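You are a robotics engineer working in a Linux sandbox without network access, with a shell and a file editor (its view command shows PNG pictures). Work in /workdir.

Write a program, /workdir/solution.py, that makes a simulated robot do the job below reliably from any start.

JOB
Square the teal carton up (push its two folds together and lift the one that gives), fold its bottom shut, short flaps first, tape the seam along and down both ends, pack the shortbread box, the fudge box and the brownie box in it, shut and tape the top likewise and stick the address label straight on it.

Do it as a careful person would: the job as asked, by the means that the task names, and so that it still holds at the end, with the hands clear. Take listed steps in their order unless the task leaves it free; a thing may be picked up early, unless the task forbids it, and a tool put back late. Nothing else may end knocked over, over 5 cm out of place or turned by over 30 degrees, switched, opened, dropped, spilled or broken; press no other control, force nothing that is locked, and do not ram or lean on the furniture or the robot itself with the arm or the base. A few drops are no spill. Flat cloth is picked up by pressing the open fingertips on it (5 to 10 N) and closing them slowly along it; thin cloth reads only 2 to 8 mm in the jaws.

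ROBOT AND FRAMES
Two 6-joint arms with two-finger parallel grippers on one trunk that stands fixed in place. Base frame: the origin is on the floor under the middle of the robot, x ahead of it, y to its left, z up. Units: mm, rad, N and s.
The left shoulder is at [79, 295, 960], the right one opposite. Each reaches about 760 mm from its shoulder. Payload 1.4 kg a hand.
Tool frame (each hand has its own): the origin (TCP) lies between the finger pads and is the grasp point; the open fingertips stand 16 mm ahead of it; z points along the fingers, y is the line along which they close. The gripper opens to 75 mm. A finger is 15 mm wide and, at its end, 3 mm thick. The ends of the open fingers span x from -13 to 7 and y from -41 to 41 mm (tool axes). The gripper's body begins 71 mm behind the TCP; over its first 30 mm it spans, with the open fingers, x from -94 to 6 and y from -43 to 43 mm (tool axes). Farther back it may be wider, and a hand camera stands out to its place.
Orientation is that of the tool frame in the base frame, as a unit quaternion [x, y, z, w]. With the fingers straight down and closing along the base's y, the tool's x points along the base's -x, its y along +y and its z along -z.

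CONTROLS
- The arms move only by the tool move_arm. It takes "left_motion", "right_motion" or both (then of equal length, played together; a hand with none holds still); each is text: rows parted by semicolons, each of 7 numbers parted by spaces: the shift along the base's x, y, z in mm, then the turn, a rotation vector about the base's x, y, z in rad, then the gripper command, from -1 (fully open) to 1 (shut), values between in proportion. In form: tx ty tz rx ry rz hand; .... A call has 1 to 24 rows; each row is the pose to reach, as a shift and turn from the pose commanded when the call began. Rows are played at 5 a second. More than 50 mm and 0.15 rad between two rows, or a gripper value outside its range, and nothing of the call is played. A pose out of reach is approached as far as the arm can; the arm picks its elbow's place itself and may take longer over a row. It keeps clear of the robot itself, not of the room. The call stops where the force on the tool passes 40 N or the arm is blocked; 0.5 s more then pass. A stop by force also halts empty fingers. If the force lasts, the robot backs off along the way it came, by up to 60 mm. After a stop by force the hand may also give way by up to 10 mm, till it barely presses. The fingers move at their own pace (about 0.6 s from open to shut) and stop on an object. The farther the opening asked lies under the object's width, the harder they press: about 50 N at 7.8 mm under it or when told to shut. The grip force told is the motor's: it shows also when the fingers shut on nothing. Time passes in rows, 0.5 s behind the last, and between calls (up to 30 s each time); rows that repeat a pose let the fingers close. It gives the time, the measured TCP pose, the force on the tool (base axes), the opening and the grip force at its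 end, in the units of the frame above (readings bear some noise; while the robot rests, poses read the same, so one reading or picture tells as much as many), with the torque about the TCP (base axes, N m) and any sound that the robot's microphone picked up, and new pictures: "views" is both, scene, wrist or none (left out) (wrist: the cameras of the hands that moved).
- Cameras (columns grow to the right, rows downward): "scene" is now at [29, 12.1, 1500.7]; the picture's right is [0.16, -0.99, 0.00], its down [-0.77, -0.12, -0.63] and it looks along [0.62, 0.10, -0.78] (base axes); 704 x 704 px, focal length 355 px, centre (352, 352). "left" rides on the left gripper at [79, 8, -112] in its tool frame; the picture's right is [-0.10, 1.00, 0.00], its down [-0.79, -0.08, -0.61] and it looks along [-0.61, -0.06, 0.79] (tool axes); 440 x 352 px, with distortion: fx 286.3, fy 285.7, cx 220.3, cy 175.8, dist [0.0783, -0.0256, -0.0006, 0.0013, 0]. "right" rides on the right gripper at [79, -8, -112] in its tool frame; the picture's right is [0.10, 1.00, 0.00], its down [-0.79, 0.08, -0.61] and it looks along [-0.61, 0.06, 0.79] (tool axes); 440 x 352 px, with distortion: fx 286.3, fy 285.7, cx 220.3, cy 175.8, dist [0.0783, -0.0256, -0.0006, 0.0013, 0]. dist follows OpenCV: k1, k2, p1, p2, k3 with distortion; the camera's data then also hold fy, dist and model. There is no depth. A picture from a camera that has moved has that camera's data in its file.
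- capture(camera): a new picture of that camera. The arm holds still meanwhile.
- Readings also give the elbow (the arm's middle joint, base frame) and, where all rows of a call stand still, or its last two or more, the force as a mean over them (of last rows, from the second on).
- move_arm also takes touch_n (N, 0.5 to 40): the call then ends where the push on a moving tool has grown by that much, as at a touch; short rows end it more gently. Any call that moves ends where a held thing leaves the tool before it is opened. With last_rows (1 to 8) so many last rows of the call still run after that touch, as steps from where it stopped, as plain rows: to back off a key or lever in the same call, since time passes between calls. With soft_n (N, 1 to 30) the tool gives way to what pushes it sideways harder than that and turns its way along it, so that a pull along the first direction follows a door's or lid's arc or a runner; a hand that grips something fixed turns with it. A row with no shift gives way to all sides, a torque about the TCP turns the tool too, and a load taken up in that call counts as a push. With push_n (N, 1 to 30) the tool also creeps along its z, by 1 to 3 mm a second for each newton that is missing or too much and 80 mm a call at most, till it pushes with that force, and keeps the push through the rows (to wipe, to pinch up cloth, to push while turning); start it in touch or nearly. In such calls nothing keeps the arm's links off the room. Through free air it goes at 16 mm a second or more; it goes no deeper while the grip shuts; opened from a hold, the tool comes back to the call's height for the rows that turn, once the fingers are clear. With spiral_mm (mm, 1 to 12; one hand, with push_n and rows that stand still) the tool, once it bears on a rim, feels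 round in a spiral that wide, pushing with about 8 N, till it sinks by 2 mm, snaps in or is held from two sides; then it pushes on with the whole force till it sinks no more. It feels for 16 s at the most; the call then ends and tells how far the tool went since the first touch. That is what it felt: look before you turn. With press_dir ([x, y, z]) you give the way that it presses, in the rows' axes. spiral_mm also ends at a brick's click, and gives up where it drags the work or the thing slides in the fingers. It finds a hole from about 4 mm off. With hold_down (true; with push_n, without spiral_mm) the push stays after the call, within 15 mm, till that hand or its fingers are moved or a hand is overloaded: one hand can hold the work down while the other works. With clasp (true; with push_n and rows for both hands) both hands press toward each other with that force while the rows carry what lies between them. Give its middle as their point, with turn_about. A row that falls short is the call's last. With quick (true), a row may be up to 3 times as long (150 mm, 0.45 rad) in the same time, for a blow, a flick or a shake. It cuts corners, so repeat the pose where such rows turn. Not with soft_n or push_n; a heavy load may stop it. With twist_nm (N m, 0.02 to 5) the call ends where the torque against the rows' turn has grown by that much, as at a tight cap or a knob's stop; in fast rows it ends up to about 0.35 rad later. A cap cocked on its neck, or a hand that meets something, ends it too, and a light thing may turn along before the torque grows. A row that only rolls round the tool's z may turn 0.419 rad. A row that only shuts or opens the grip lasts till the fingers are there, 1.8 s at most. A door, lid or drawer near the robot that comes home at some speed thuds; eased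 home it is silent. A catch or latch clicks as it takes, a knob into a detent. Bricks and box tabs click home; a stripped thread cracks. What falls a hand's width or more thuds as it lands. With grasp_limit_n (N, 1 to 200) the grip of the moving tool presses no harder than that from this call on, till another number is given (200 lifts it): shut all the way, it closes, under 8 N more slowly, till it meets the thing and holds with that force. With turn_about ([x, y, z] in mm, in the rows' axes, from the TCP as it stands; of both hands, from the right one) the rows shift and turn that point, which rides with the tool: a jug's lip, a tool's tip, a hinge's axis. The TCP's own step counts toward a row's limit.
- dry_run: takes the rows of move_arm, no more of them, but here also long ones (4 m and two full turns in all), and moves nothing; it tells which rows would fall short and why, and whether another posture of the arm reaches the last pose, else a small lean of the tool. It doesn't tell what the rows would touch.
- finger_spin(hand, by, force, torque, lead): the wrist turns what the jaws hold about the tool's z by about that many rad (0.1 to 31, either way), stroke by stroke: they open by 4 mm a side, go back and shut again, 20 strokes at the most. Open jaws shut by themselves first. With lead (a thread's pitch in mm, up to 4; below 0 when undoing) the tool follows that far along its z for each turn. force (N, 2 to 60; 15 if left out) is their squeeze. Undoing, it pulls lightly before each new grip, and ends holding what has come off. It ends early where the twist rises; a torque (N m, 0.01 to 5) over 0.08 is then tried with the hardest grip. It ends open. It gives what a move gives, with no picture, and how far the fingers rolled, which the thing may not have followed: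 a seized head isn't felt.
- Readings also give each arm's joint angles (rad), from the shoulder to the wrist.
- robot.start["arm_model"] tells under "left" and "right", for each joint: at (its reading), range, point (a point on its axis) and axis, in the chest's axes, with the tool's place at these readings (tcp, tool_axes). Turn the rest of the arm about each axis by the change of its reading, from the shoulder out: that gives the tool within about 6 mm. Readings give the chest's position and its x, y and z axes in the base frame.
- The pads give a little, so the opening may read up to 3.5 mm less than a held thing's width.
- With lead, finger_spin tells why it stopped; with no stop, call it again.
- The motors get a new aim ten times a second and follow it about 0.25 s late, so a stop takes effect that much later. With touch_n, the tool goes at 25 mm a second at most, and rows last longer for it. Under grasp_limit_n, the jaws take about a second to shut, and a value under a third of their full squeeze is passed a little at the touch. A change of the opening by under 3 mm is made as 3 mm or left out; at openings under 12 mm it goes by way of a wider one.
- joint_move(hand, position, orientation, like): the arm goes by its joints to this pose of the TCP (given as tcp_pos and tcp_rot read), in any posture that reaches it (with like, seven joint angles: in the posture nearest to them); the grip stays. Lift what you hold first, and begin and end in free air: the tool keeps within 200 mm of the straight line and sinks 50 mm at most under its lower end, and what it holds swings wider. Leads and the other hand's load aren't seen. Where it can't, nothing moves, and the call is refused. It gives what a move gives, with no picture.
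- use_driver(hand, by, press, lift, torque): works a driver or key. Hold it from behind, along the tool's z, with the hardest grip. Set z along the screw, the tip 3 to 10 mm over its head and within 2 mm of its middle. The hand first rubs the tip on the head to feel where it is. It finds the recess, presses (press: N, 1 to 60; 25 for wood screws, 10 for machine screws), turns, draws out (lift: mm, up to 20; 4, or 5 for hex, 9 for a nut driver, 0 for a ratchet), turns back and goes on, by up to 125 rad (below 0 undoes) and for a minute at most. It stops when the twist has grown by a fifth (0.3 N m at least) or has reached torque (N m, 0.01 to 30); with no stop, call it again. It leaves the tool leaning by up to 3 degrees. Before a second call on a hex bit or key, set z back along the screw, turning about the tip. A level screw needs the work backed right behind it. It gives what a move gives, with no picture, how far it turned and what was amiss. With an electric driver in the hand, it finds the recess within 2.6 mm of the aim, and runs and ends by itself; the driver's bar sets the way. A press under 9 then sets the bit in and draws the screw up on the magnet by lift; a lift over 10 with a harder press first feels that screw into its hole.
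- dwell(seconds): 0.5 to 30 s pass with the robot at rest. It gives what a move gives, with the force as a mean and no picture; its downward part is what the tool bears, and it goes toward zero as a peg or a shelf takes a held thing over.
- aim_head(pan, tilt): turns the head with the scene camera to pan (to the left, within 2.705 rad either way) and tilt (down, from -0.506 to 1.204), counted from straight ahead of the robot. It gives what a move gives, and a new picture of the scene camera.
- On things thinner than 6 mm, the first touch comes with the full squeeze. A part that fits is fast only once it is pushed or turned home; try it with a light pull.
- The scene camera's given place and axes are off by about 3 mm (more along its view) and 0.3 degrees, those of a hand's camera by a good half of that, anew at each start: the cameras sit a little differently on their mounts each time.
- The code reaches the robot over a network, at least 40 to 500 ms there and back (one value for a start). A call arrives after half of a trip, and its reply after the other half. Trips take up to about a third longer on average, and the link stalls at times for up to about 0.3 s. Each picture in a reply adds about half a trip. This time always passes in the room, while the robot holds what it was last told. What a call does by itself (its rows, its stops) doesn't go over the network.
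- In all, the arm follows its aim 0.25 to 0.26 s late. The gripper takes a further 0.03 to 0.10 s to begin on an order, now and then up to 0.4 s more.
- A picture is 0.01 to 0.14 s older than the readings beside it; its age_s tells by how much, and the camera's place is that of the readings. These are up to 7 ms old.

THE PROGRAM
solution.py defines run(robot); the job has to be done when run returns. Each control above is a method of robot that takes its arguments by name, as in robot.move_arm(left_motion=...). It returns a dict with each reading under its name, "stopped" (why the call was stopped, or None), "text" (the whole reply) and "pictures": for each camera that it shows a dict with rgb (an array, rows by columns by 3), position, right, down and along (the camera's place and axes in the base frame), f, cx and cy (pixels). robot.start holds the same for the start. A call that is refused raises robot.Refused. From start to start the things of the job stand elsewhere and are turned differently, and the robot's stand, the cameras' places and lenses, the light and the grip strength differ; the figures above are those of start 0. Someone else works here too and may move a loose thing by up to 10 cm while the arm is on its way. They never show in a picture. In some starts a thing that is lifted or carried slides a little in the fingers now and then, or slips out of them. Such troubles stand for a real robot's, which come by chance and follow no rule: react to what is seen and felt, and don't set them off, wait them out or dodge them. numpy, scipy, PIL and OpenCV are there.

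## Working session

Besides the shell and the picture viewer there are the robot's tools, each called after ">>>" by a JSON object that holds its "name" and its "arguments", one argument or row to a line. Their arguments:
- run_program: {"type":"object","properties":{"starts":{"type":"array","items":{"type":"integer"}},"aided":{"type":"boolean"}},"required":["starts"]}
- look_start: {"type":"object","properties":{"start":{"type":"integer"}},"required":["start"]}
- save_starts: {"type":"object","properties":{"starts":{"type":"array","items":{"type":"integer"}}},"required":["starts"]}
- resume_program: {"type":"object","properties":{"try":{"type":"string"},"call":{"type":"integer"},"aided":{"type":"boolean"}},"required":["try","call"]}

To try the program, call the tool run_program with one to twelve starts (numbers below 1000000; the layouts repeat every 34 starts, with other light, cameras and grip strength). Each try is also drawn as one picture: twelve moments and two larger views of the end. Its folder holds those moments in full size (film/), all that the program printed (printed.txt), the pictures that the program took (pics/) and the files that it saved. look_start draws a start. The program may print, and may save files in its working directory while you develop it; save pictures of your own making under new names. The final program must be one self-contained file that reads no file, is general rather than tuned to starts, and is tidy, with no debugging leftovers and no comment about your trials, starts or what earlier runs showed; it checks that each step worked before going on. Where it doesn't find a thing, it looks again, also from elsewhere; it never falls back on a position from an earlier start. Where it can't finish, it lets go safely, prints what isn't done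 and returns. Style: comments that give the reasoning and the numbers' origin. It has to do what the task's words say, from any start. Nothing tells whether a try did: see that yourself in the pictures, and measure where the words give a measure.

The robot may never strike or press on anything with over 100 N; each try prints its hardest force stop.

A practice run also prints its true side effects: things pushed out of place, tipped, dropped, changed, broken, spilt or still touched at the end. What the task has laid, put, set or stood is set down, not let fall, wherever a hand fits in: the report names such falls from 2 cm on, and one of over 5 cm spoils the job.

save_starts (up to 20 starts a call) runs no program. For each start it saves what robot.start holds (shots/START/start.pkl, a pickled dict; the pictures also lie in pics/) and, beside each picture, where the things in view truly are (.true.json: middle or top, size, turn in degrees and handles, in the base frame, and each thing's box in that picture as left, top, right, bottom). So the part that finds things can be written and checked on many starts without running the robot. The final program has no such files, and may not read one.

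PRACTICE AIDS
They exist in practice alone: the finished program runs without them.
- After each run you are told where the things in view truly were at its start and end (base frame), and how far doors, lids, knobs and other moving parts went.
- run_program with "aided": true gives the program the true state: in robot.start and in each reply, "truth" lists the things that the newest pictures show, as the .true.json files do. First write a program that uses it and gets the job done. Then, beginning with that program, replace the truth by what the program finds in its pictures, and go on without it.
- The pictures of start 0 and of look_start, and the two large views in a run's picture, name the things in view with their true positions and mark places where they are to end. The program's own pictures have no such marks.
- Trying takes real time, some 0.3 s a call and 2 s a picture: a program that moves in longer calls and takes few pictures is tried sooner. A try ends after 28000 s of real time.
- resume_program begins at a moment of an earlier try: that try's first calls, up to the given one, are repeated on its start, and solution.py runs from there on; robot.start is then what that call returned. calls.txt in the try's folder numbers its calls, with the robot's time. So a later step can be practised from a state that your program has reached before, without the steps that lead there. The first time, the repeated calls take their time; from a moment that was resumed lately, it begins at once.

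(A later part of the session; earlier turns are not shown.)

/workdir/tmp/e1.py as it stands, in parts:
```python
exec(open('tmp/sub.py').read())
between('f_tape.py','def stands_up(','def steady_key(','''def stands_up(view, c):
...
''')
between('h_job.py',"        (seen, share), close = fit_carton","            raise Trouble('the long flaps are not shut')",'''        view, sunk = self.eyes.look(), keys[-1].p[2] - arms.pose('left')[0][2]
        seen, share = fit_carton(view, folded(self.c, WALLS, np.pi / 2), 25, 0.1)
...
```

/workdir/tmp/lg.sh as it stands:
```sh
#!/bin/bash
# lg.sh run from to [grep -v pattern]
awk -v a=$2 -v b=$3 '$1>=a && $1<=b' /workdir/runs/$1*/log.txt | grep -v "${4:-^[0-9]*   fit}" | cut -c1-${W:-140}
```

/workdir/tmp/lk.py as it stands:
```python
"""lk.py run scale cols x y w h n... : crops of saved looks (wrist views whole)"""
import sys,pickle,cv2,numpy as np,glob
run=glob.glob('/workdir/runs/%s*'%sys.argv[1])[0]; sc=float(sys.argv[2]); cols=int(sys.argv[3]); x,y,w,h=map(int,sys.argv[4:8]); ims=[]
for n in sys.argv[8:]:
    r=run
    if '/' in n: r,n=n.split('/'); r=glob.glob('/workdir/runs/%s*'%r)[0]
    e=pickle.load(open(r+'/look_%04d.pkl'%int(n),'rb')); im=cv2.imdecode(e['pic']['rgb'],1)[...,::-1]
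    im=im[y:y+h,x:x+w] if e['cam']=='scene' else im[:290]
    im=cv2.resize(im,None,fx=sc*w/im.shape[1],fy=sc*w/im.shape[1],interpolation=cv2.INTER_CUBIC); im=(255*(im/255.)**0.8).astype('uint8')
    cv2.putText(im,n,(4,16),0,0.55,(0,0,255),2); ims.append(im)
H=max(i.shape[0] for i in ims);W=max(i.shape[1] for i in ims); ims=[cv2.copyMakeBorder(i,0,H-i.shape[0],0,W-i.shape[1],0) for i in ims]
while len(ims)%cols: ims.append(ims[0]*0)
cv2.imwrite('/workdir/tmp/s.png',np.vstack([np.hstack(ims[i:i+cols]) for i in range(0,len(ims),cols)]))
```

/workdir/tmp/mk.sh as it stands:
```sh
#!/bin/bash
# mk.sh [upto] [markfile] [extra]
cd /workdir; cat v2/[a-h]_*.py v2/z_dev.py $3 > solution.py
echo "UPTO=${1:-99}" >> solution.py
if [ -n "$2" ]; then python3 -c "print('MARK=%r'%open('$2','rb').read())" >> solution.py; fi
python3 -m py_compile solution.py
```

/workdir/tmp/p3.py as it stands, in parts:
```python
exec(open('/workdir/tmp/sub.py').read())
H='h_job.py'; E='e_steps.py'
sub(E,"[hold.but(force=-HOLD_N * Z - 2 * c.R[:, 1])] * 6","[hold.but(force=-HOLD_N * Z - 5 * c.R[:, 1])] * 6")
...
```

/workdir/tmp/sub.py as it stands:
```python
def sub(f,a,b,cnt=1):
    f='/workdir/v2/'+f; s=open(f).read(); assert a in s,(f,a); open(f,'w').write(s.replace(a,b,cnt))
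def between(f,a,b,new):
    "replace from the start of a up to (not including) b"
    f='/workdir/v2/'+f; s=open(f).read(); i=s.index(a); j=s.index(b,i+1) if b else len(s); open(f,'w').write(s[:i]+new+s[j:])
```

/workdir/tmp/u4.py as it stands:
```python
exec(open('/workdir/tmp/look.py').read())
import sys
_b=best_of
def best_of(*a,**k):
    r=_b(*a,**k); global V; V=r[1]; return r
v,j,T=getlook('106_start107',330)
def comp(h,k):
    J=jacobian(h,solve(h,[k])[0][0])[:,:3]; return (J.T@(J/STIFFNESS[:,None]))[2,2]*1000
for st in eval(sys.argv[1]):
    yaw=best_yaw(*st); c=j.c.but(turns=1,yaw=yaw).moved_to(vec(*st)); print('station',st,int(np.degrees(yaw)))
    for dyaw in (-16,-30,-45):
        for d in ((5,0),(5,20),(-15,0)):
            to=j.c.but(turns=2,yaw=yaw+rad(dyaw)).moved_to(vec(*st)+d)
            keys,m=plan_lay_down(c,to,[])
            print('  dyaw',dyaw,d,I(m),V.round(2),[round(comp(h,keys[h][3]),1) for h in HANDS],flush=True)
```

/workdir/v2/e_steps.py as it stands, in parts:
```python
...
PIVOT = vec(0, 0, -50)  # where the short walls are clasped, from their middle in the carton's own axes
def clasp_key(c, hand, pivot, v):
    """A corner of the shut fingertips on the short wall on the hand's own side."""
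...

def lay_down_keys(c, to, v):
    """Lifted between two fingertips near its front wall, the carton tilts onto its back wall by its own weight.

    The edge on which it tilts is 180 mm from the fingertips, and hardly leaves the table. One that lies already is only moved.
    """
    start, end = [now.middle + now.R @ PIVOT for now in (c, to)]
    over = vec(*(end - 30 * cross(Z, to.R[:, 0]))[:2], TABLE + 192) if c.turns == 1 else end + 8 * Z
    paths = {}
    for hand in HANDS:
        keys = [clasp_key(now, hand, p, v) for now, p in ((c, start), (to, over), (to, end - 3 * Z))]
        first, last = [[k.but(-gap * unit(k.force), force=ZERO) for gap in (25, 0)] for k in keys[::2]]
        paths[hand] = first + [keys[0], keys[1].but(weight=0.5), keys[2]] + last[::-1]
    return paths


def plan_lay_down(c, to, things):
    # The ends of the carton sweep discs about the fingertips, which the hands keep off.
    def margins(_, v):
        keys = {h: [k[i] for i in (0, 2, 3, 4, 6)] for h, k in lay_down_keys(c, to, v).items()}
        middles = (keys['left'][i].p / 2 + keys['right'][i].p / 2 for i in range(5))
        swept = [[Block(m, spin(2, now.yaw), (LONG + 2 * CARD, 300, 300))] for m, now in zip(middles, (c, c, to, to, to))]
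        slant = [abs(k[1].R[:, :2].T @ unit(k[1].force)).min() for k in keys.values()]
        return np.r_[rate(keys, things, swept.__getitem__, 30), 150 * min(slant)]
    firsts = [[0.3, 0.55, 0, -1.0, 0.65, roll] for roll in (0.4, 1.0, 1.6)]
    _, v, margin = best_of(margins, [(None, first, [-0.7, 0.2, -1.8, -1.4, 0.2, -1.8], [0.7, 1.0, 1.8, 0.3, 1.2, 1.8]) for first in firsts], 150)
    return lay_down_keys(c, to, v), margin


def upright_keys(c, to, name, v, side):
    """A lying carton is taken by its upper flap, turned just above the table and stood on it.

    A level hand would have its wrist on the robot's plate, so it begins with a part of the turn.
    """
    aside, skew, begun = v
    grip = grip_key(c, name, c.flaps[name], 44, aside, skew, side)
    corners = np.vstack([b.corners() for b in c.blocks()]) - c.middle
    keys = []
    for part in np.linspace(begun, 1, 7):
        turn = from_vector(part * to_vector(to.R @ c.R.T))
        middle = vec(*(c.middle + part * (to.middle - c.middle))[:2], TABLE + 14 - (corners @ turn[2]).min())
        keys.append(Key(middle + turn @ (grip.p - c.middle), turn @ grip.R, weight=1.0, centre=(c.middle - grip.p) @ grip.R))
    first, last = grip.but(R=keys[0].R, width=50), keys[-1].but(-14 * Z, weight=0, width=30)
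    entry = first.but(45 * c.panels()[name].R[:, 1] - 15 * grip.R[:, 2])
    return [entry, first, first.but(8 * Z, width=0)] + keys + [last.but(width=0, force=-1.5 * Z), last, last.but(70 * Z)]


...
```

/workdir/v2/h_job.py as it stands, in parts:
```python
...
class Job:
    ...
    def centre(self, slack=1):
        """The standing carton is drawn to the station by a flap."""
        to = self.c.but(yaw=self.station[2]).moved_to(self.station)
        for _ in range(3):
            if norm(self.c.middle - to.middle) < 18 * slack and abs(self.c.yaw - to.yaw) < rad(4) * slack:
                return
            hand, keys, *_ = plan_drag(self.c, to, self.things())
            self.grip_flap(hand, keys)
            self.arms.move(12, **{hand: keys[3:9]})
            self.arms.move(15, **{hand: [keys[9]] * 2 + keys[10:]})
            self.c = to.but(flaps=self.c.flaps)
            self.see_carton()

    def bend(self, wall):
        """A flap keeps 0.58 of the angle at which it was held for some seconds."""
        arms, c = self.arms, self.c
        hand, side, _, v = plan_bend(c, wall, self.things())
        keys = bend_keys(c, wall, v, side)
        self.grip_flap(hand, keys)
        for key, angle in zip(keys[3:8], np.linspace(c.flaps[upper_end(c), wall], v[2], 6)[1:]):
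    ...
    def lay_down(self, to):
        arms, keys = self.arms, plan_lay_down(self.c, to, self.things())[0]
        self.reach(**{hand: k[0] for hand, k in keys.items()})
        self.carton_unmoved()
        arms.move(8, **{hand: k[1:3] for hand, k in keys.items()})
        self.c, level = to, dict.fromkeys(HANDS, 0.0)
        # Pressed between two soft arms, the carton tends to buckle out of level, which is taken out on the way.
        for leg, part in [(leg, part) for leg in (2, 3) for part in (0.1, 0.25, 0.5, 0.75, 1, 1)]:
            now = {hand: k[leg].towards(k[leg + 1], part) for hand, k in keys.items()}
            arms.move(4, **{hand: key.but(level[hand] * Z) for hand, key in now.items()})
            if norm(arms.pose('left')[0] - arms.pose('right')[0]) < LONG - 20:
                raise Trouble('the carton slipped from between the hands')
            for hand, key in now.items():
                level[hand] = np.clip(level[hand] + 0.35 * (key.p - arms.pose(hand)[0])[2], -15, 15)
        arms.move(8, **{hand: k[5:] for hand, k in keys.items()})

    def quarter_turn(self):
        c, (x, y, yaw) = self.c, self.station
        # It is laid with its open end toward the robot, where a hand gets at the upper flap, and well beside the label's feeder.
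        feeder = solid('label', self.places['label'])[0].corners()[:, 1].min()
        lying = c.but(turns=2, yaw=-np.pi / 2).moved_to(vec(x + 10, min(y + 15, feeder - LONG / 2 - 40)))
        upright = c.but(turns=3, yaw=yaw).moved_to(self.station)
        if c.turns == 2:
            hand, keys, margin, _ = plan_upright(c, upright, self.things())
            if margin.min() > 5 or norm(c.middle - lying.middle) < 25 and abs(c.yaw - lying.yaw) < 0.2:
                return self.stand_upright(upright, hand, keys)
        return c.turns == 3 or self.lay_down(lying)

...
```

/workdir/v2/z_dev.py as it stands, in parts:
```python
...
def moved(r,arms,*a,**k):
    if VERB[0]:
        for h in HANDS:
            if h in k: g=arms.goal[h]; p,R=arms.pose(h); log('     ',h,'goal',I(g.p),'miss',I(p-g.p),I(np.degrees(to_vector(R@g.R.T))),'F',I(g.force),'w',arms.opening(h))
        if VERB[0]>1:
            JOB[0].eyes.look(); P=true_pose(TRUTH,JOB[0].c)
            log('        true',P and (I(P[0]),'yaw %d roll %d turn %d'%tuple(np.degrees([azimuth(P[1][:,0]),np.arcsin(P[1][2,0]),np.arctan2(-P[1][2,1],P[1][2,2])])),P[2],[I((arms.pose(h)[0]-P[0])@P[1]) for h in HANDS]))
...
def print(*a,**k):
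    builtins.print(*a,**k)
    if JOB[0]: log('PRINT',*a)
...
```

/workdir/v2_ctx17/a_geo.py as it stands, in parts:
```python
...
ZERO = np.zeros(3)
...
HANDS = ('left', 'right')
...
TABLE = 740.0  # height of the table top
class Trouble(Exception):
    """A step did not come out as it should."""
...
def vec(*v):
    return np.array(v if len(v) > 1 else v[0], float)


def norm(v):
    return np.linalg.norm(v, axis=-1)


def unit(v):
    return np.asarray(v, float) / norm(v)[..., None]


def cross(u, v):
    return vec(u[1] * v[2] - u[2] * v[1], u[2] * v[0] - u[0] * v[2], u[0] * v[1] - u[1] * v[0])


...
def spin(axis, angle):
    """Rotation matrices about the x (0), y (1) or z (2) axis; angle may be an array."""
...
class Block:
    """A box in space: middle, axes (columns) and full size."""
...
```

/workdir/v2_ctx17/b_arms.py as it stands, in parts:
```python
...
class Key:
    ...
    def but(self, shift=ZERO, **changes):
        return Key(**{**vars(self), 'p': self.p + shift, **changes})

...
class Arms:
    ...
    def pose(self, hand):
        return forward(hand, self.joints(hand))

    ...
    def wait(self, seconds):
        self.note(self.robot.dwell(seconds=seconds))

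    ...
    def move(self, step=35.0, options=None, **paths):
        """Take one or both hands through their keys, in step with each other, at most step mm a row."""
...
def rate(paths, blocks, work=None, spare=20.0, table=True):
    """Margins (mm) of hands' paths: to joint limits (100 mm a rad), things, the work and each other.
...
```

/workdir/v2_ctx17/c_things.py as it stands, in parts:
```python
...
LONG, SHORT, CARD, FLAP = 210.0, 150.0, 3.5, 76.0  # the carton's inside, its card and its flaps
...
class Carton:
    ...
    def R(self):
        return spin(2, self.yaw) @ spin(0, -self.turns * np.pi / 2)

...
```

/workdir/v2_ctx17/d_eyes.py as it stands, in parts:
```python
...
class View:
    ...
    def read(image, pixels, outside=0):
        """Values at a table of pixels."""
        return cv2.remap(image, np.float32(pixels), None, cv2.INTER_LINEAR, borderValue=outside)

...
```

```bash
cd /workdir && python3 - <<'E'
exec(open('tmp/sub.py').read())
between('e_steps.py','def lay_down_keys','def upright_keys','''def lay_down_keys(c, to, v):
    """Lifted between two fingertips near its front wall, the carton tilts onto its back wall by its own weight.

    The edge on which it tilts is 180 mm from the fingertips, and hardly leaves the table. One that lies already is only moved.
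    """
    start, end = [now.middle + now.R @ PIVOT for now in (c, to)]
    over = vec(*(end - 30 * cross(Z, to.R[:, 0]))[:2], TABLE + 196) if c.turns == 1 else end + 8 * Z
    stages = [(c.but(yaw=c.yaw + part * (to.yaw - c.yaw)), start + part * (over - start)) for part in np.linspace(0, 1, 5)] + [(to, end - 3 * Z)]
    paths = {}
    for hand in HANDS:
        keys = [clasp_key(now, hand, p, v).but(weight=0.5 * (0 < i < 5)) for i, (now, p) in enumerate(stages)]
        first, last = [[k.but(-gap * unit(k.force), force=ZERO) for gap in (25, 0)] for k in keys[::5]]
        paths[hand] = first + keys + last[::-1]
    return paths


def plan_lay_down(c, to, things):
    # The ends of the carton sweep discs about the fingertips, which the hands keep off.
    def margins(_, v):
        keys = {h: [k[i] for i in (0, 2, 6, 7, 9)] for h, k in lay_down_keys(c, to, v).items()}
        middles = (keys['left'][i].p / 2 + keys['right'][i].p / 2 for i in range(5))
        swept = [[Block(m, spin(2, now.yaw), (LONG + 2 * CARD, 300, 300))] for m, now in zip(middles, (c, c, to, to, to))]
        # The fingers' ends slide on card; the back of one fingertip holds, from a slant of 35 degrees on.
        x, y, z = abs(vec([unit(k[1].force) @ k[1].R for k in keys.values()])).T
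        return np.r_[rate(keys, things, swept.__getitem__, 30), 150 * x.min(), 2 * (np.degrees(np.arctan2(y, z)).min() - 33)]
    firsts = [[*left, -1.0, 0.45, 0.7] for left in ((0.45, 0.67, -1.27), (0, 0.8, -1.3), (-0.4, 0.7, 1.2), (0.8, 0.4, 0), (-0.5, 0.7, -1.8))]
    _, v, margin = best_of(margins, [(None, first, [-0.9, 0.2, -1.9, -1.4, 0.2, -1.8], [0.9, 1.1, 1.9, 0.3, 1.2, 1.8]) for first in firsts], 150)
    return lay_down_keys(c, to, v), margin


''')
between('h_job.py','''        self.c, level = to''','''    def quarter_turn''','''        self.c = to
        arms.move(5, **{hand: k[3:7] for hand, k in keys.items()})
        arms.wait(1.5)
        if norm(arms.pose('left')[0] - arms.pose('right')[0]) < LONG - 15:
            raise Trouble('the carton slipped from between the hands')
        arms.move(4, **{hand: k[7] for hand, k in keys.items()})
        arms.move(8, **{hand: k[8:] for hand, k in keys.items()})

''')
s=open('tmp/u4.py').read()
s=s.replace("for dyaw in (-16,-30,-45):","for dyaw in (-90-np.degrees(yaw),):").replace("((5,0),(5,20),(-15,0))","((10,15),(10,-20))").replace("keys[h][3]","keys[h][6]").replace("round(comp(h,keys[h][6]),1)","int(comp(h,keys[h][6]))").replace("print('  dyaw',dyaw,d","print('  ',d")
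open('tmp/u4.py','w').write(s)
E
(OMP_NUM_THREADS=1 python3 tmp/u4.py "[(475,-135),(491,-135),(491,-190)]" > tmp/a.txt &  OMP_NUM_THREADS=1 python3 tmp/u4.py "[(475,-190),(452,-180),(475,-100)]" > tmp/b.txt; wait); cat tmp/a.txt tmp/b.txt
```

```text
station (475, -135) -47
   (10, 15) 44,43,148,22,82,25,74,80,15,95,141,29,24 [ 0.49  0.67 -1.13 -0.95  0.3   0.45] [7, 6]
   (10, -20) 38,46,148,21,82,29,76,92,14,94,137,35,26 [ 0.51  0.68 -1.16 -0.95  0.35  0.64] [7, 5]
station (491, -135) -46
   (10, 15) 45,51,148,22,82,24,77,85,14,94,138,29,24 [ 0.48  0.67 -1.13 -0.97  0.33  0.45] [7, 6]
   (10, -20) 45,51,148,22,82,24,76,85,14,93,137,29,24 [ 0.48  0.67 -1.13 -0.97  0.33  0.45] [7, 6]
station (491, -190) -49
   (10, 15) 42,52,148,21,83,18,76,103,11,93,132,32,23 [ 0.48  0.67 -1.17 -1.    0.4   0.7 ] [8, 5]
   (10, -20) 43,52,149,20,82,18,74,102,12,92,129,31,27 [ 0.51  0.69 -1.14 -1.    0.4   0.7 ] [8, 5]
station (475, -190) -50
   (10, 15) 34,54,150,21,82,27,76,101,12,93,135,36,25 [ 0.45  0.71 -1.27 -1.    0.39  0.7 ] [7, 5]
   (10, -20) 34,54,150,21,82,27,74,101,12,93,133,36,25 [ 0.45  0.71 -1.27 -1.    0.39  0.7 ] [8, 5]
station (452, -180) -51
   (10, 15) 45,36,148,21,82,31,70,95,13,95,138,28,26 [ 0.51  0.68 -1.11 -0.97  0.37  0.64] [7, 5]
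   (10, -20) 45,36,148,21,82,31,74,95,13,94,137,28,26 [ 0.51  0.68 -1.11 -0.97  0.37  0.64] [8, 4]
station (475, -100) -45
   (10, 15) 42,52,150,22,81,27,77,86,17,95,138,25,27 [ 0.45  0.72 -1.17 -0.92  0.34  0.45] [6, 6]
   (10, -20) 42,52,150,22,81,27,77,86,17,95,138,25,27 [ 0.45  0.72 -1.17 -0.92  0.34  0.45] [6, 6]
```

```bash
cd /workdir && tmp/mk.sh 6 runs/106_start107/mark_5.pkl
```

```text
(no output)
```

>>> {"name": "resume_program", "arguments": {
  "try": "106_start107",
  "call": 330,
  "aided": true
}}

```text
start 107: the program ran to its end; ended at 1025 s after 78 calls; force stops 0; side effects: none; picture: runs/110_start107/film.png
truly, at the start (base frame, mm): teal carton middle [470.0, -224.0, 742.0], turned -59.0 degrees; shortbread box middle [450.0, 98.0, 759.0], turned 26.0 degrees; teal carton inside top [431.0, -246.0, 818.0], turned -59.0 degrees; fudge box middle [550.0, -24.0, 756.0], turned -90.0 degrees; brownie box middle [689.0, -85.0, 758.0], turned -82.0 degrees; address label middle [649.0, 80.0, 815.0], turned -110.0 degrees; teal carton left bottom flap middle [381.0, -241.0, 748.0], turned to 0.0 degrees (shut 90.0, open 0.0); teal carton front bottom flap middle [393.0, -269.0, 742.0], turned to 0.0 degrees (shut 90.0, open 0.0); teal carton left wall middle [454.0, -198.0, 748.0], turned to 2.0 degrees (shut 90.0, open 0.0); swirl lollipop middle [498.0, 318.0, 779.0], turned -90.0 degrees; peppermint stick middle [451.0, 258.0, 772.0], turned 0.0 degrees; teal carton back bottom flap middle [470.0, -398.0, 751.0], turned to 0.0 degrees (shut 90.0, open 0.0); swirl lollipop middle [498.0, 258.0, 779.0], turned -90.0 degrees; teal carton left top flap middle [527.0, -154.0, 748.0], turned to 0.0 degrees (shut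 90.0, open 0.0); teal carton front top flap middle [546.0, -178.0, 742.0], turned to 0.0 degrees (shut 90.0, open 0.0); teal carton back wall middle [547.0, -352.0, 751.0], turned to 178.0 degrees (shut 90.0, open 0.0)
truly, at the end (base frame, mm): shortbread box middle [450.0, 98.0, 759.0], turned 26.0 degrees; fudge box middle [390.0, -503.0, 756.0], turned 100.0 degrees; brownie box middle [391.0, 171.0, 758.0], turned -178.0 degrees; red tape gun middle [518.0, -504.0, 769.0], turned 40.0 degrees
truly, parts that move: teal carton left bottom flap turns from 90 (shut) to 0 (open) degrees: 0 at the start, 0 to 137.1 on the way, 89.9 at the end; teal carton front bottom flap turns from 90 (shut) to 0 (open) degrees: 0 at the start, -2.3 to 90.3 on the way, 90.2 at the end; teal carton left wall turns from 90 (shut) to 0 (open) degrees: 2 at the start, 2 to 135 on the way, 89.9 at the end; teal carton back bottom flap turns from 90 (shut) to 0 (open) degrees: 0 at the start, -58.8 to 90.3 on the way, 90.2 at the end; teal carton left top flap turns from 90 (shut) to 0 (open) degrees: 0 at the start, 0 to 0.4 on the way, 0.1 at the end; teal carton front top flap turns from 90 (shut) to 0 (open) degrees: 0 at the start, 0 to 2.1 on the way, 1.2 at the end; teal carton back wall turns from 90 (shut) to 0 (open) degrees: 178 at the start, 45 to 178 on the way, 90.1 at the end; teal carton back top flap turns from 90 (shut) to 0 (open) degrees: 0 at the start, -13 to 1.9 on the way, 0.3 at the end
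trying again: the carton has moved
trying again: stopped in row 24 (left hand): the arm was blocked; the commanded pose is now the measured one
6:407
```

```bash
cd /workdir && W=150 tmp/lg.sh 110_start107 0 999 'carton [0-9]\|  fit'; echo; W=160 tmp/lg.sh 106_start71 104 260 'carton 12 \|  fit' | head -70
```

```text
330 ===== 5 turn the carton over 847.4
330 LAY_DOWN
330    plan_lay_down 33,57,150,20,82,23,51,101,12,94,127,31,28
331       left goal 356,-81,867 miss 2,-4,-1 0,0,0 F 0,0,0 w 0.0
331       right goal 544,-259,863 miss 0,-3,0 0,-1,0 F 0,0,0 w 0.0
332         true ('496,-120,866', 'yaw -49 roll 0 turn 90', '11/2', ['-117,0,-81', '139,3,-57'])
333 PRINT trying again: the carton has moved
333 LET_GO
345 tumbled 492,-135 y-43 t1 s90 f90,90,90,90
345 LAY_DOWN
345    plan_lay_down 38,34,144,20,87,18,44,95,11,93,114,33,28
347       left goal 359,-87,866 miss -2,0,-1 1,0,0 F 0,0,0 w 0.0
347       right goal 550,-262,863 miss -1,-4,1 0,0,0 F 0,0,0 w 0.0
348         true ('501,-124,866', 'yaw -47 roll 0 turn 90', '10/2', ['-124,1,-81', '138,2,-59'])
350       left goal 378,-104,866 miss -1,3,-3 1,0,0 F 4,-4,0 w 0.0
350       right goal 532,-245,863 miss 7,-5,-5 -1,-2,0 F -4,4,0 w 0.0
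351         true ('509,-130,866', 'yaw -45 roll 0 turn 89', '10/2', ['-113,3,-74', '106,8,-63'])
352    ! stopped in row 24 (left hand): the arm was blocked; the commanded pose is now the measured one
352 PRINT trying again: stopped in row 24 (left hand): the arm was blocked; the commanded pose is now the measured one
352 LET_GO
366 tumbled 492,-135 y-69 t1 s90 f90,90,90,90
366 LAY_DOWN
366    plan_lay_down 79,72,148,21,83,35,77,109,21,96,138,31,28
367       left goal 394,-33,867 miss 2,1,-1 0,0,0 F 0,0,0 w 0.0
367       right goal 489,-276,865 miss 1,0,-5 0,0,0 F 0,0,0 w 0.0
368         true ('504,-133,866', 'yaw -70 roll 0 turn 90', '10/1', ['-131,1,-70', '131,6,-60'])
370       left goal 403,-57,867 miss -1,1,1 0,0,0 F 2,-6,0 w 0.0
370       right goal 480,-253,865 miss 3,-4,0 0,0,-1 F -2,6,0 w 0.0
371         true ('504,-131,866', 'yaw -70 roll 0 turn 89', '10/2', ['-105,-1,-71', '111,1,-62'])
372       left goal 459,-54,936 miss 0,2,-2 1,0,0 F 0,-6,0 w 0.0
372       right goal 459,-265,935 miss 1,-4,2 0,0,-1 F 0,6,0 w 0.0
373         true ('489,-156,878', 'yaw -89 roll 3 turn 159', '11/1', ['-101,5,-68', '116,10,-59'])
375       left goal 489,-54,866 miss 3,1,7 -1,-1,0 F 0,-6,0 w 0.0
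375       right goal 489,-265,864 miss 5,-5,6 -1,-1,-1 F 0,6,0 w 0.0
376         true ('500,-153,819', 'yaw -88 roll 0 turn -179', '11/2', ['-100,5,-55', '116,10,-51'])
377       left goal 489,-29,866 miss 1,0,-1 0,0,0 F 0,0,0 w 0.0
377       right goal 489,-290,864 miss 1,-1,1 0,0,0 F 0,0,0 w 0.0
378         true ('500,-152,819', 'yaw -88 roll 0 turn -179', '11/2', ['-123,7,-47', '138,14,-46'])
386 tumbled 488,-155 y-88 t2 s90 f90,90,90,90
386    plan_upright ('left', '26,18,127,24,125,54,60,165,111,21,30', array([32.97, -0.93,  0.24]))
386 STAND_UPRIGHT left
388       left goal 338,-116,895 miss -3,0,0 0,0,0 F 0,0,0 w 51.0
389         true ('500,-152,819', 'yaw -88 roll 0 turn 179', '8/1', ['-40,164,-77', '423,325,-205'])
391       left goal 392,-126,903 miss 6,1,13 0,-3,0 F 0,0,0 w 2.7
392         true ('508,-152,832', 'yaw -84 roll 6 turn -178', '8/1', ['-27,109,-85', '419,364,-135'])
392   hold flap 2.7
394       left goal 516,-58,901 miss 3,3,2 0,0,0 F 0,0,0 w 2.7
395         true ('505,-133,808', 'yaw -46 roll 7 turn -92', '11/2', ['-34,97,-68', '133,224,532'])
395   hold flap 2.7
396       left goal 516,-58,887 miss 3,4,7 -1,0,0 F 0,0,-2 w 2.7
397         true ('502,-133,803', 'yaw -46 roll 6 turn -89', '11/2', ['-34,95,-66', '130,208,539'])
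398       left goal 516,-58,957 miss 3,4,-2 -1,1,0 F 0,0,0 w 30.3
399         true ('502,-133,792', 'yaw -46 roll 0 turn -90', '11/2', ['-45,162,-66', '108,232,539'])
407 tumbled 496,-143 y-44 t3 s90 f6,3,1,11
407 PRINT 6:407

104   carton 30 0.99 369,-278 y-90 t0 s2 f0,0,0,0 true 375,-280 y-90 t0 s2 f0,0,0,0
104 ===== 1 make room 249.9
104 PIVOT_GUN
104    plan_pivot 45,72,83,125,40
106 again right tape gun 423,-572,6 true 410,-578,769,5
106    plan_pivot 46,72,83,125,40
108   hold tape gun 21.7
111 RELAY fudge box
111    plan_relay (68, 'left', -1, [-3.12, -0.63, -0.34, 0.02], '376,56,756')
115 again left fudge box 396,-48,-7 true 406,-51,756,-8,0
117   hold fudge box 49.8
118   hold fudge box 49.4
120   hold fudge box 49.0
122 again left fudge box 374,59,-14 true 385,54,756,-15,0
124   carton 30 1.00 369,-278 y-90 t0 s2 f0,0,0,0 true 375,-280 y-90 t0 s2 f0,0,0,0
124 RELAY brownie box
124    plan_relay (40, 'right', 1, [-7.91, -0.59, -0.38, 0.08], '236,-524,758')
126 again right brownie box 553,-162,-90 true 560,-170,758,-90,0
128   hold brownie box 55.9
128 PRINT trying again: the brownie box is not in the jaws
128 LET_GO
134 locate brownie box 550,-161,-105 true 557,-170,758,-106,0
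134 RELAY brownie box
134    plan_relay (49, 'right', 1, [-9.6, -0.8, -0.38, 0.08], '236,-544,758')
136 again right brownie box 547,-162,-106 true 557,-170,758,-106,0
138   hold brownie box 54.3
139   hold brownie box 52.4
141   hold brownie box 51.3
143 again right brownie box 237,-545,-161 true 239,-546,758,-160,0
145   carton 30 1.00 369,-278 y-90 t0 s2 f0,0,0,0 true 375,-280 y-90 t0 s2 f0,0,0,0
145 SLIDE_FLAT
152   carton 30 0.99 457,-241 y-90 t0 s2 f0,0,0,0 true 463,-244 y-90 t0 s2 f0,0,0,0
152 ===== 2 square the carton up 374.8
152 SWING
152 PRY_FLAP
152    plan_pry 20,9,9,19,17,80,14,32,22,18
172   hold flap 2.7
179   carton 30 0.95 459,-247 y-90 t0 s2 f0,0,-32,0 true 465,-249 y-90 t0 s2 f0,0,-32,0
179   carton 30 0.87 459,-248 y-89 t0 s2 f0,0,-25,0 true 465,-249 y-90 t0 s2 f0,0,-32,0
179    plan_swing ('-45,85,28,50,28', '33,1,38,-14,99,22,19,59,76,88,70,10,6,60,83,14,73,50')
184   hold flap 3.4
186   hold flap 3.0
192   hold flap 3.0
192 STAND
196    ! None heard: thud
198   carton 30 0.10 445,-174 y-47 t1 s85 f-27,0,-1,-2 true 332,-377 y-37 t1 s9 f-26,0,-2,2
198   carton 30 0.09 441,-172 y-52 t1 s77 f-29,0,0,2 true 332,-377 y-37 t1 s9 f-26,0,-2,2
198   carton 140 0.27 338,-275 y-45 t1 s91 f-30,4,0,0 true 332,-378 y-37 t1 s9 f-26,0,-2,2
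198   carton 140 0.16 326,-280 y-21 t1 s74 f-27,0,0,0 true 332,-378 y-37 t1 s9 f-26,0,-2,2
198 PRINT trying again: the carton does not look as it should
198 LET_GO
199   carton 90 0.21 371,-256 y-130 t0 s2 f0,0,-33,0 true 374,-334 y-44 t0 s9 f-26,0,-2,2
199   carton 90 0.08 414,-263 y-108 t0 s27 f0,0,-33,0 true 374,-334 y-44 t0 s9 f-26,0,-2,2
199   carton 90 0.24 367,-273 y-131 t0 s55 f0,0,-33,0 true 374,-334 y-44 t0 s9 f-26,0,-2,2
199   carton 90 0.34 357,-281 y-133 t0 s66 f0,0,-32,0 true 374,-334 y-44 t0 s9 f-26,0,-2,2
199   carton 90 0.55 349,-290 y-133 t0 s77 f0,0,-32,0 true 374,-334 y-44 t0 s9 f-26,0,-2,2
199   carton 90 0.22 370,-254 y-127 t0 s2 f0,0,0,0 true 374,-334 y-44 t0 s9 f-26,0,-2,2
199   carton 90 0.24 357,-250 y-27 t1 s76 f3,4,0,-1 true 332,-378 y-37 t1 s9 f-26,0,-2,2
199   carton 190 0.37 370,-347 y-41 t0 s2 f0,0,-31,0 true 374,-334 y-44 t0 s9 f-26,0,-2,2
199   carton 190 0.68 370,-339 y-45 t0 s14 f0,0,-29,0 true 374,-334 y-44 t0 s9 f-26,0,-2,2
199   carton 190 0.39 315,-328 y-132 t0 s45 f0,0,-34,0 true 374,-334 y-44 t0 s9 f-26,0,-2,2
199   carton 190 0.37 353,-284 y-134 t0 s70 f0,0,-32,0 true 374,-334 y-44 t0 s9 f-26,0,-2,2
199   carton 190 0.53 337,-303 y-132 t0 s89 f0,0,-32,0 true 374,-334 y-44 t0 s9 f-26,0,-2,2
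199   carton 190 0.43 372,-345 y-42 t0 s2 f0,0,0,0 true 374,-334 y-44 t0 s9 f-26,0,-2,2
199   carton 190 0.30 310,-253 y-121 t1 s89 f4,0,-4,-1 true 332,-377 y-37 t1 s9 f-26,0,-2,2
203   carton 30 0.68 371,-340 y-45 t0 s14 f0,0,-27,0 true 373,-334 y-44 t0 s9 f-26,0,-2,0
203 tumbled 371,-340 y-45 t0 s14 f0,0,-27,0
203 SWING
203    plan_swing ('-44,83,53,50,-11', '7,0,59,1,92,67,9,90,89,85,44,33,9,87,97,92,75,30')
207    ! left hand out of reach, approached as far as the arm can: row 8 (row 8: the arm would meet the robot's body; short by 13.0 mm and 0.035 rad)
```

```bash
cd /workdir && ls runs/110_start107 | head -20 | tr '\n' ' '; grep -n "^33[01]\|^35[02]" runs/110_start107/calls.txt | cut -c1-420; python3 tmp/lk.py 110_start107 2.2 3 280 200 240 200 106_start107/330 332 348 351 360 373
```

```text
calls.txt film film.png log.txt look_0332.pkl look_0333.pkl look_0339.pkl look_0342.pkl look_0345.pkl look_0348.pkl look_0349.pkl look_0351.pkl look_0360.pkl look_0363.pkl look_0366.pkl look_0368.pkl look_0369.pkl look_0371.pkl look_0373.pkl look_0376.pkl 330:330 847.4 s capture
331:331 854.9 s move_arm
350:350 894.5 s move_arm
352:352 900.7 s move_arm
```

View /workdir/tmp/s.png

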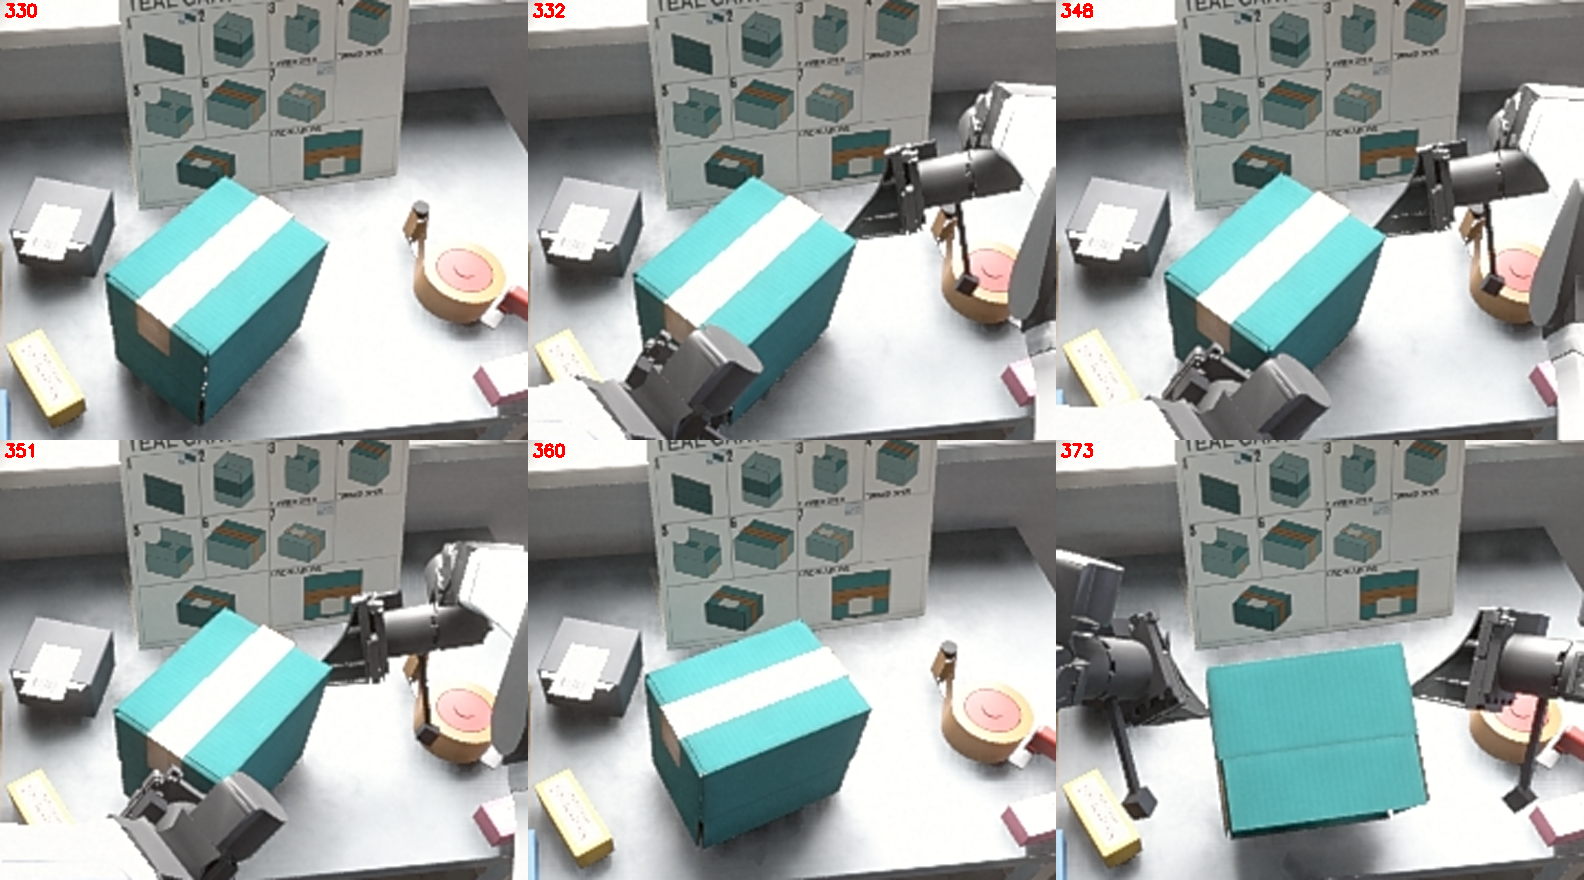

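```bash
cd /workdir && sed -n 1,235p v2/d_eyes.py
```

```text
# ------------------------------------------------------------------ vision
# A thing is a list of parts: (block, colour of its two z faces, colour of its other faces).
# It is found by laying that model over the picture and drawing its outline onto the colour edges.

# Hue and its spread (degrees) and the saturation that counts in full, measured after white balance.
COLOURS = {'teal': (180, 28, 0.3), 'yellow': (47, 18, 0.3), 'pink': (335, 30, 0.14), 'blue': (211, 28, 0.2),
           'red': (2, 20, 0.3), 'tan': (29, 20, 0.25)}


def project(lens, eye, R, points):
    fx, fy, cx, cy, (k1, k2, p1, p2, k3) = lens
    local = (points - eye) @ R
    u, v = np.moveaxis(local[..., :2] / np.maximum(local[..., 2:], 1), -1, 0)
    r2 = np.minimum(u * u + v * v, 1.5)
    gain = 1 + r2 * (k1 + r2 * (k2 + r2 * k3))
    return np.stack([fx * (u * gain + 2 * p1 * u * v + p2 * (r2 + 2 * u * u)) + cx,
                     fy * (v * gain + 2 * p2 * u * v + p1 * (r2 + 2 * v * v)) + cy], -1)


def first_hit(eye, rays, parts):
    """The colour that each ray meets first ('' for none), how many ray lengths away, and on which part."""
    R = vec([b.R for b, *_ in parts])
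    start = vec([(eye - b.middle) @ b.R for b, *_ in parts])[:, None]
    half = vec([b.size / 2 for b, *_ in parts])[:, None]
    along = rays @ R + 1e-12
    enter, leave = (-np.sign(along) * half - start) / along, (np.sign(along) * half - start) / along
    depth = np.where((enter.max(2) < leave.min(2)) & (enter.max(2) > 0), enter.max(2), np.inf)
    nearest, each = depth.argmin(0), np.arange(len(rays))
    colours = np.array([part[1:] for part in parts], 'U8')[nearest, 1 * (enter[nearest, each].argmax(1) != 2)]
    return np.where(np.isfinite(depth.min(0)), colours, ''), depth.min(0), nearest


class View:
    """A picture with its camera's corrected place; hidden marks the pixels that the arms cover."""

    def __init__(self, picture, eye, R):
        self.eye, self.R = eye, R
        # The given centre counts from the picture's corner, the array from its first pixel's middle.
        self.lens = (picture['f'], picture.get('fy', picture['f']), picture['cx'] - 0.5, picture['cy'] - 0.5, picture.get('dist', [0] * 5))
        rgb = cv2.GaussianBlur(np.float32(picture['rgb']), (0, 0), 0.6)
        # The table, the fingers and the walls are grey: they give the white balance.
        sample = rgb[::4, ::4].reshape(-1, 3)
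        grey = sample[(np.ptp(sample, axis=1) < 0.25 * sample.max(1)) & (sample.min(1) > 60) & (sample.max(1) < 245)]
        cast = np.median(grey / grey.mean(1, keepdims=True), 0) if len(grey) > 100 else np.ones(3)
        # Highlights are squeezed toward pure white whatever the cast, so they are spread out again first.
        self.rgb = np.float32(np.stack([np.interp(rgb[..., i], (0, 190, 235, 255), (0, 190 / k, 245 / k ** 0.6, 300)) for i, k in enumerate(cast)], -1))
        self.hidden = np.zeros(rgb.shape[:2], np.uint8)
        self.maps = {}

    def pixels(self, points):
        return project(self.lens, self.eye, self.R, points)

    def hide_balls(self, centres, radii):
        depth = (centres - self.eye) @ self.R[:, 2]
        for centre, radius, d in zip(centres, radii, depth):
            if d > radius + 20:
                size = self.lens[0] * (radius + 8) * norm(centre - self.eye) / d ** 2
                cv2.circle(self.hidden, tuple(np.int32(self.pixels(centre)).tolist()), int(size), 1, -1)

    def hide_hull(self, points):
        hull = cv2.convexHull(np.int32(self.pixels(points)))
        cv2.fillConvexPoly(self.hidden, hull, 1)
        cv2.polylines(self.hidden, [hull], True, 1, 9)

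    def map(self, colour):
        """For each pixel, how much it looks like the colour (0 to 1) and how much light of that colour it has."""
        if colour not in self.maps:
            r, g, b = cv2.split(self.rgb)
            across, up, bright = r - (g + b) / 2, 0.866 * (g - b), (r + g + b) / 3
            strength = np.hypot(across, up) / (bright + 15)
            if colour == 'white':
                like = np.clip(1.5 - strength / 0.16, 0, 1) * np.clip(bright / 255, 0, 1) ** 2
                light = np.minimum(np.minimum(r, g), b) ** 3 / 255 ** 2  # the feeder under the label is nearly as bright
            else:
                hue, spread, full = COLOURS[colour]
                off = wrap(np.degrees(np.arctan2(up, across)) - hue, 360) / spread
                like = np.clip(1.5 - 1.5 * off ** 2, 0, 1) * np.clip(1.4 * strength / full - 0.4, 0, 1)
                light = across * np.cos(rad(hue)) + up * np.sin(rad(hue))
            self.maps[colour] = np.float32(like), np.float32(np.maximum(light, 0))
        return self.maps[colour]

    @staticmethod
    def read(image, pixels, outside=0):
        """Values at a table of pixels."""
        return cv2.remap(image, np.float32(pixels), None, cv2.INTER_LINEAR, borderValue=outside)

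    def seen(self, pixels):
        return self.read(self.hidden, pixels, 1) == 0

    def outline(self, parts, spacing):
        """Points on the parts' edges, about so many pixels apart, that border on one of the colours.

        Gives for each its part, its place in that part, the way out of the colour (3D, one pixel long) and the colour.
        """
        owner, local, along = [], [], []
        for i, (block, *_) in enumerate(parts):
            scale = self.lens[0] / norm(block.middle - self.eye)
            for k in range(3):
                count = int(round(block.size[k] * scale / spacing))
                shares = (np.arange(count) + 0.5) / max(count, 1) - 0.5
                points = [np.roll([s, a, b], k) for s in shares for a in (-0.5, 0.5) for b in (-0.5, 0.5)]
                owner, local, along = owner + [i] * len(points), local + points, along + [block.R[:, k]] * len(points)
        owner, local = np.array(owner, int), vec(local).reshape(-1, 3)
        rays = places(parts, owner, local) - self.eye
        out = unit(np.cross(vec(along).reshape(-1, 3), rays)) * norm(rays)[:, None] / self.lens[0]
        (plus, d1, _), (minus, d2, _) = [first_hit(self.eye, rays + s * 0.05 * out, parts) for s in (1, -1)]
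        on_top = abs(np.minimum(d1, d2) - 1) < 0.002
        found = []
        for sign, inner, outer in ((1, minus, plus), (-1, plus, minus)):
            # Narrow gaps don't show, and narrow strips of a part mostly lie in the shade.
            within, _, part = first_hit(self.eye, rays - sign * 5 * unit(out), parts)
            beyond = first_hit(self.eye, rays + sign * 2.5 * out, parts)[0]
            keep = on_top & (inner != '') & (inner != outer) & (within == inner) & (part == owner) & (beyond != inner)
            found.append((owner[keep], local[keep], sign * out[keep], inner[keep]))
        return [np.concatenate(column) for column in zip(*found)]

    def edges(self, parts, reach, spacing=6):
        """Where the outline's points are in the picture, looking so many pixels to both sides.

        Gives part, place, normal, the pixel found, and whether one was.
        """
        owner, local, out, colour = self.outline(parts, spacing)
        points = places(parts, owner, local)
        here = self.pixels(points)
        normal = unit(self.pixels(points + out) - here)
        steps = np.arange(-reach - 3, reach + 3.1, 0.5)
        lines = here[:, None] + steps[:, None] * normal[:, None]
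        keep = self.seen(lines)[:, len(steps) // 2 - 6:len(steps) // 2 + 7].all(1) if len(lines) else np.zeros(0, bool)
        owner, local, normal, here, lines, colour = [v[keep] for v in (owner, local, normal, here, lines, colour)]
        if not len(lines):
            return owner, local, normal, here, np.zeros(0, bool)
        like, light = np.zeros((2,) + lines.shape[:2])
        for name in set(colour):
            like[colour == name], light[colour == name] = [self.read(m, lines[colour == name]) for m in self.map(name)]

        def mean(values, side):
            return sum(values[:, 6 + side * k:len(steps) - 6 + side * k] for k in (1, 2, 3, 4)) / 4
        drop = mean(like, -1) * (mean(light, -1) - mean(light, 1)) / (mean(light, -1) + 15)
        drop = drop * self.seen(lines + 3 * normal[:, None])[:, 6:-6]
        best = np.argmax(drop * (1 - 0.3 * abs(steps[6:-6]) / reach), 1)
        # To a fraction of a pixel, the edge is the centre of the light's fall nearby.
        around = best[:, None] + np.arange(1, 11)
        fall = np.minimum(np.diff(np.take_along_axis(light, around, 1), axis=1), 0) ** 2 + 1e-6
        shift = (fall * (steps[around[:, 1:]] - 0.25)).sum(1) / fall.sum(1)
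        return owner, local, normal, here + shift[:, None] * normal, drop[np.arange(len(best)), best] > 0.15

    def likeness(self, parts, moves, grain=1.0):
        """How well the picture shows the parts' outline, for each of the moves (functions of points)."""
        owner, local, out, colour = self.outline(parts, 8 * grain)
        points, total, count = places(parts, owner, local), 0, 0
        for name in set(colour):
            like = cv2.GaussianBlur(self.map(name)[0], (0, 0), 1.2 * grain)
            inner, outer = [self.pixels(moves((points + s * grain * out)[colour == name])) for s in (-1.5, 3.5)]
            seen = self.seen(inner) & self.seen(outer)
            total = total + (seen * (self.read(like, inner) - self.read(like, outer))).sum(1)
            count = count + seen.sum(1)
        return total / np.maximum(count, 0.6 * len(points) + 1)

    def coverage(self, parts):
        """The share of the parts' outline that is in the picture and not behind an arm."""
        owner, local, *_ = self.outline(parts, 6)
        return self.seen(self.pixels(places(parts, owner, local))[None]).mean() if len(owner) else 0.0

    def amount(self, colour, points):
        """How much the visible ones of these points look like the colour."""
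        pixels = self.pixels(vec(points).reshape(1, -1, 3))
        seen = self.seen(pixels)
        return (self.read(self.map(colour)[0], pixels) * seen).sum() / max(seen.sum(), 1)


def places(parts, owner, local):
    middle, R, size = [vec([getattr(b, key) for b, *_ in parts])[owner] for key in ('middle', 'R', 'size')]
    return middle + (R @ (local * size)[..., None])[..., 0]


def refine(views, stage, first, doubt, reaches, grain=0.5, start=None):
    """The numbers that lay the model best over the pictures, and for each the share of its outline that is there.

    stage(x) gives the parts, and may place the views' cameras; doubt tells how well the first guess is known.
    """
    first, doubt = vec(first), vec(doubt)
    x = vec(first if start is None else start)
    for reach in reaches:
        parts = stage(x)
        edges = [view.edges(parts, reach) for view in views]

        def misses(x):
            parts = stage(x)
            return np.concatenate([((view.pixels(places(parts, owner, local)) - pixel) * normal).sum(1)
                                   for view, (owner, local, normal, pixel, _) in zip(views, edges)])
        miss, found = misses(x), np.concatenate([e[4] for e in edges])
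        slope = np.column_stack([(misses(x + 0.001 * d) - miss) * 1000 for d in np.diag(doubt)])
        step = np.zeros(len(x))
        for scale in np.geomspace(reach, max(grain, reach / 4), 6):
            weight = found / (1 + ((miss + slope @ step) / scale) ** 2) / (3 * grain) ** 2  # neighbours err alike
            step = -np.linalg.solve(slope.T * weight @ slope + np.eye(len(x)), slope.T * weight @ miss + (x - first) / doubt)
        x = x + step * doubt
    good = np.split(found & (abs(misses(x)) < 2.4 * grain), np.cumsum([len(e[4]) for e in edges])[:-1])
    return x, vec([g.sum() / max(len(g), 12) for g in good])


def search(view, model, around, span, turn, grain):
    """The likeliest x, y and yaw for model(x, y, yaw), within span (mm) and turn (rad) of a guess: one for each range of yaws."""
    middle = vec(*around[:2], TABLE)
    pace = 2.5 * grain * norm(middle - view.eye) / view.lens[0]
    size = max(norm(b.corners()[:, :2] - around[:2]).max() for b, *_ in model(*around))
    line = np.linspace(-span, span, 2 * int(span / pace) + 1)
    shifts = vec([[x, y, 0] for x in line for y in line])
    yaws = around[2] + np.linspace(-turn, turn, 2 * int(turn * size / pace) + 1)
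    found = []
    for group in np.array_split(yaws, min(len(yaws), 1 + int(6 * turn))):  # the outline hardly changes within a third of a radian
        parts = model(*around[:2], group.mean())
        for yaws in np.array_split(group, 1 + len(group) * len(shifts) // 20000):
            turns = spin(2, group.mean() - yaws)
            like = view.likeness(parts, lambda p: (((p - middle) @ turns)[:, None] + middle + shifts[:, None]).reshape(-1, *p.shape), grain)
            like = like - np.tile(0.02 * (norm(shifts) / span) ** 2, len(yaws))  # where the picture leaves it open, the guess holds
            i, j = divmod(np.argmax(like), len(shifts))
            found.append((np.max(like), *(around[:2] + shifts[j, :2]), yaws[i]))
    return vec(sorted(found, reverse=True))[:, 1:]


def spots(view, colour, height, size, edge):
    """Where on the table, at that height, a colour stands out most within a square of the size.

    In glare the table's own rim looks white, so white counts only well within it.
    """
    x, y = np.meshgrid(np.arange(edge - 20, edge + DEPTH + 20, 4.0), np.arange(-720, 560, 4.0), indexing='ij')
    pixels = view.pixels(np.stack([x, y, np.full_like(x, TABLE + height)], -1))
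    like = view.read(view.map(colour)[0], pixels) * view.seen(pixels)
    amount = cv2.blur(like, (size // 4,) * 2, borderType=cv2.BORDER_CONSTANT)
    amount = cv2.GaussianBlur(amount - cv2.blur(like, (size // 2,) * 2, borderType=cv2.BORDER_REPLICATE), (0, 0), size / 24)
    if colour == 'white':
        amount[(x < edge + 100) | (y < -300)] = 0
```

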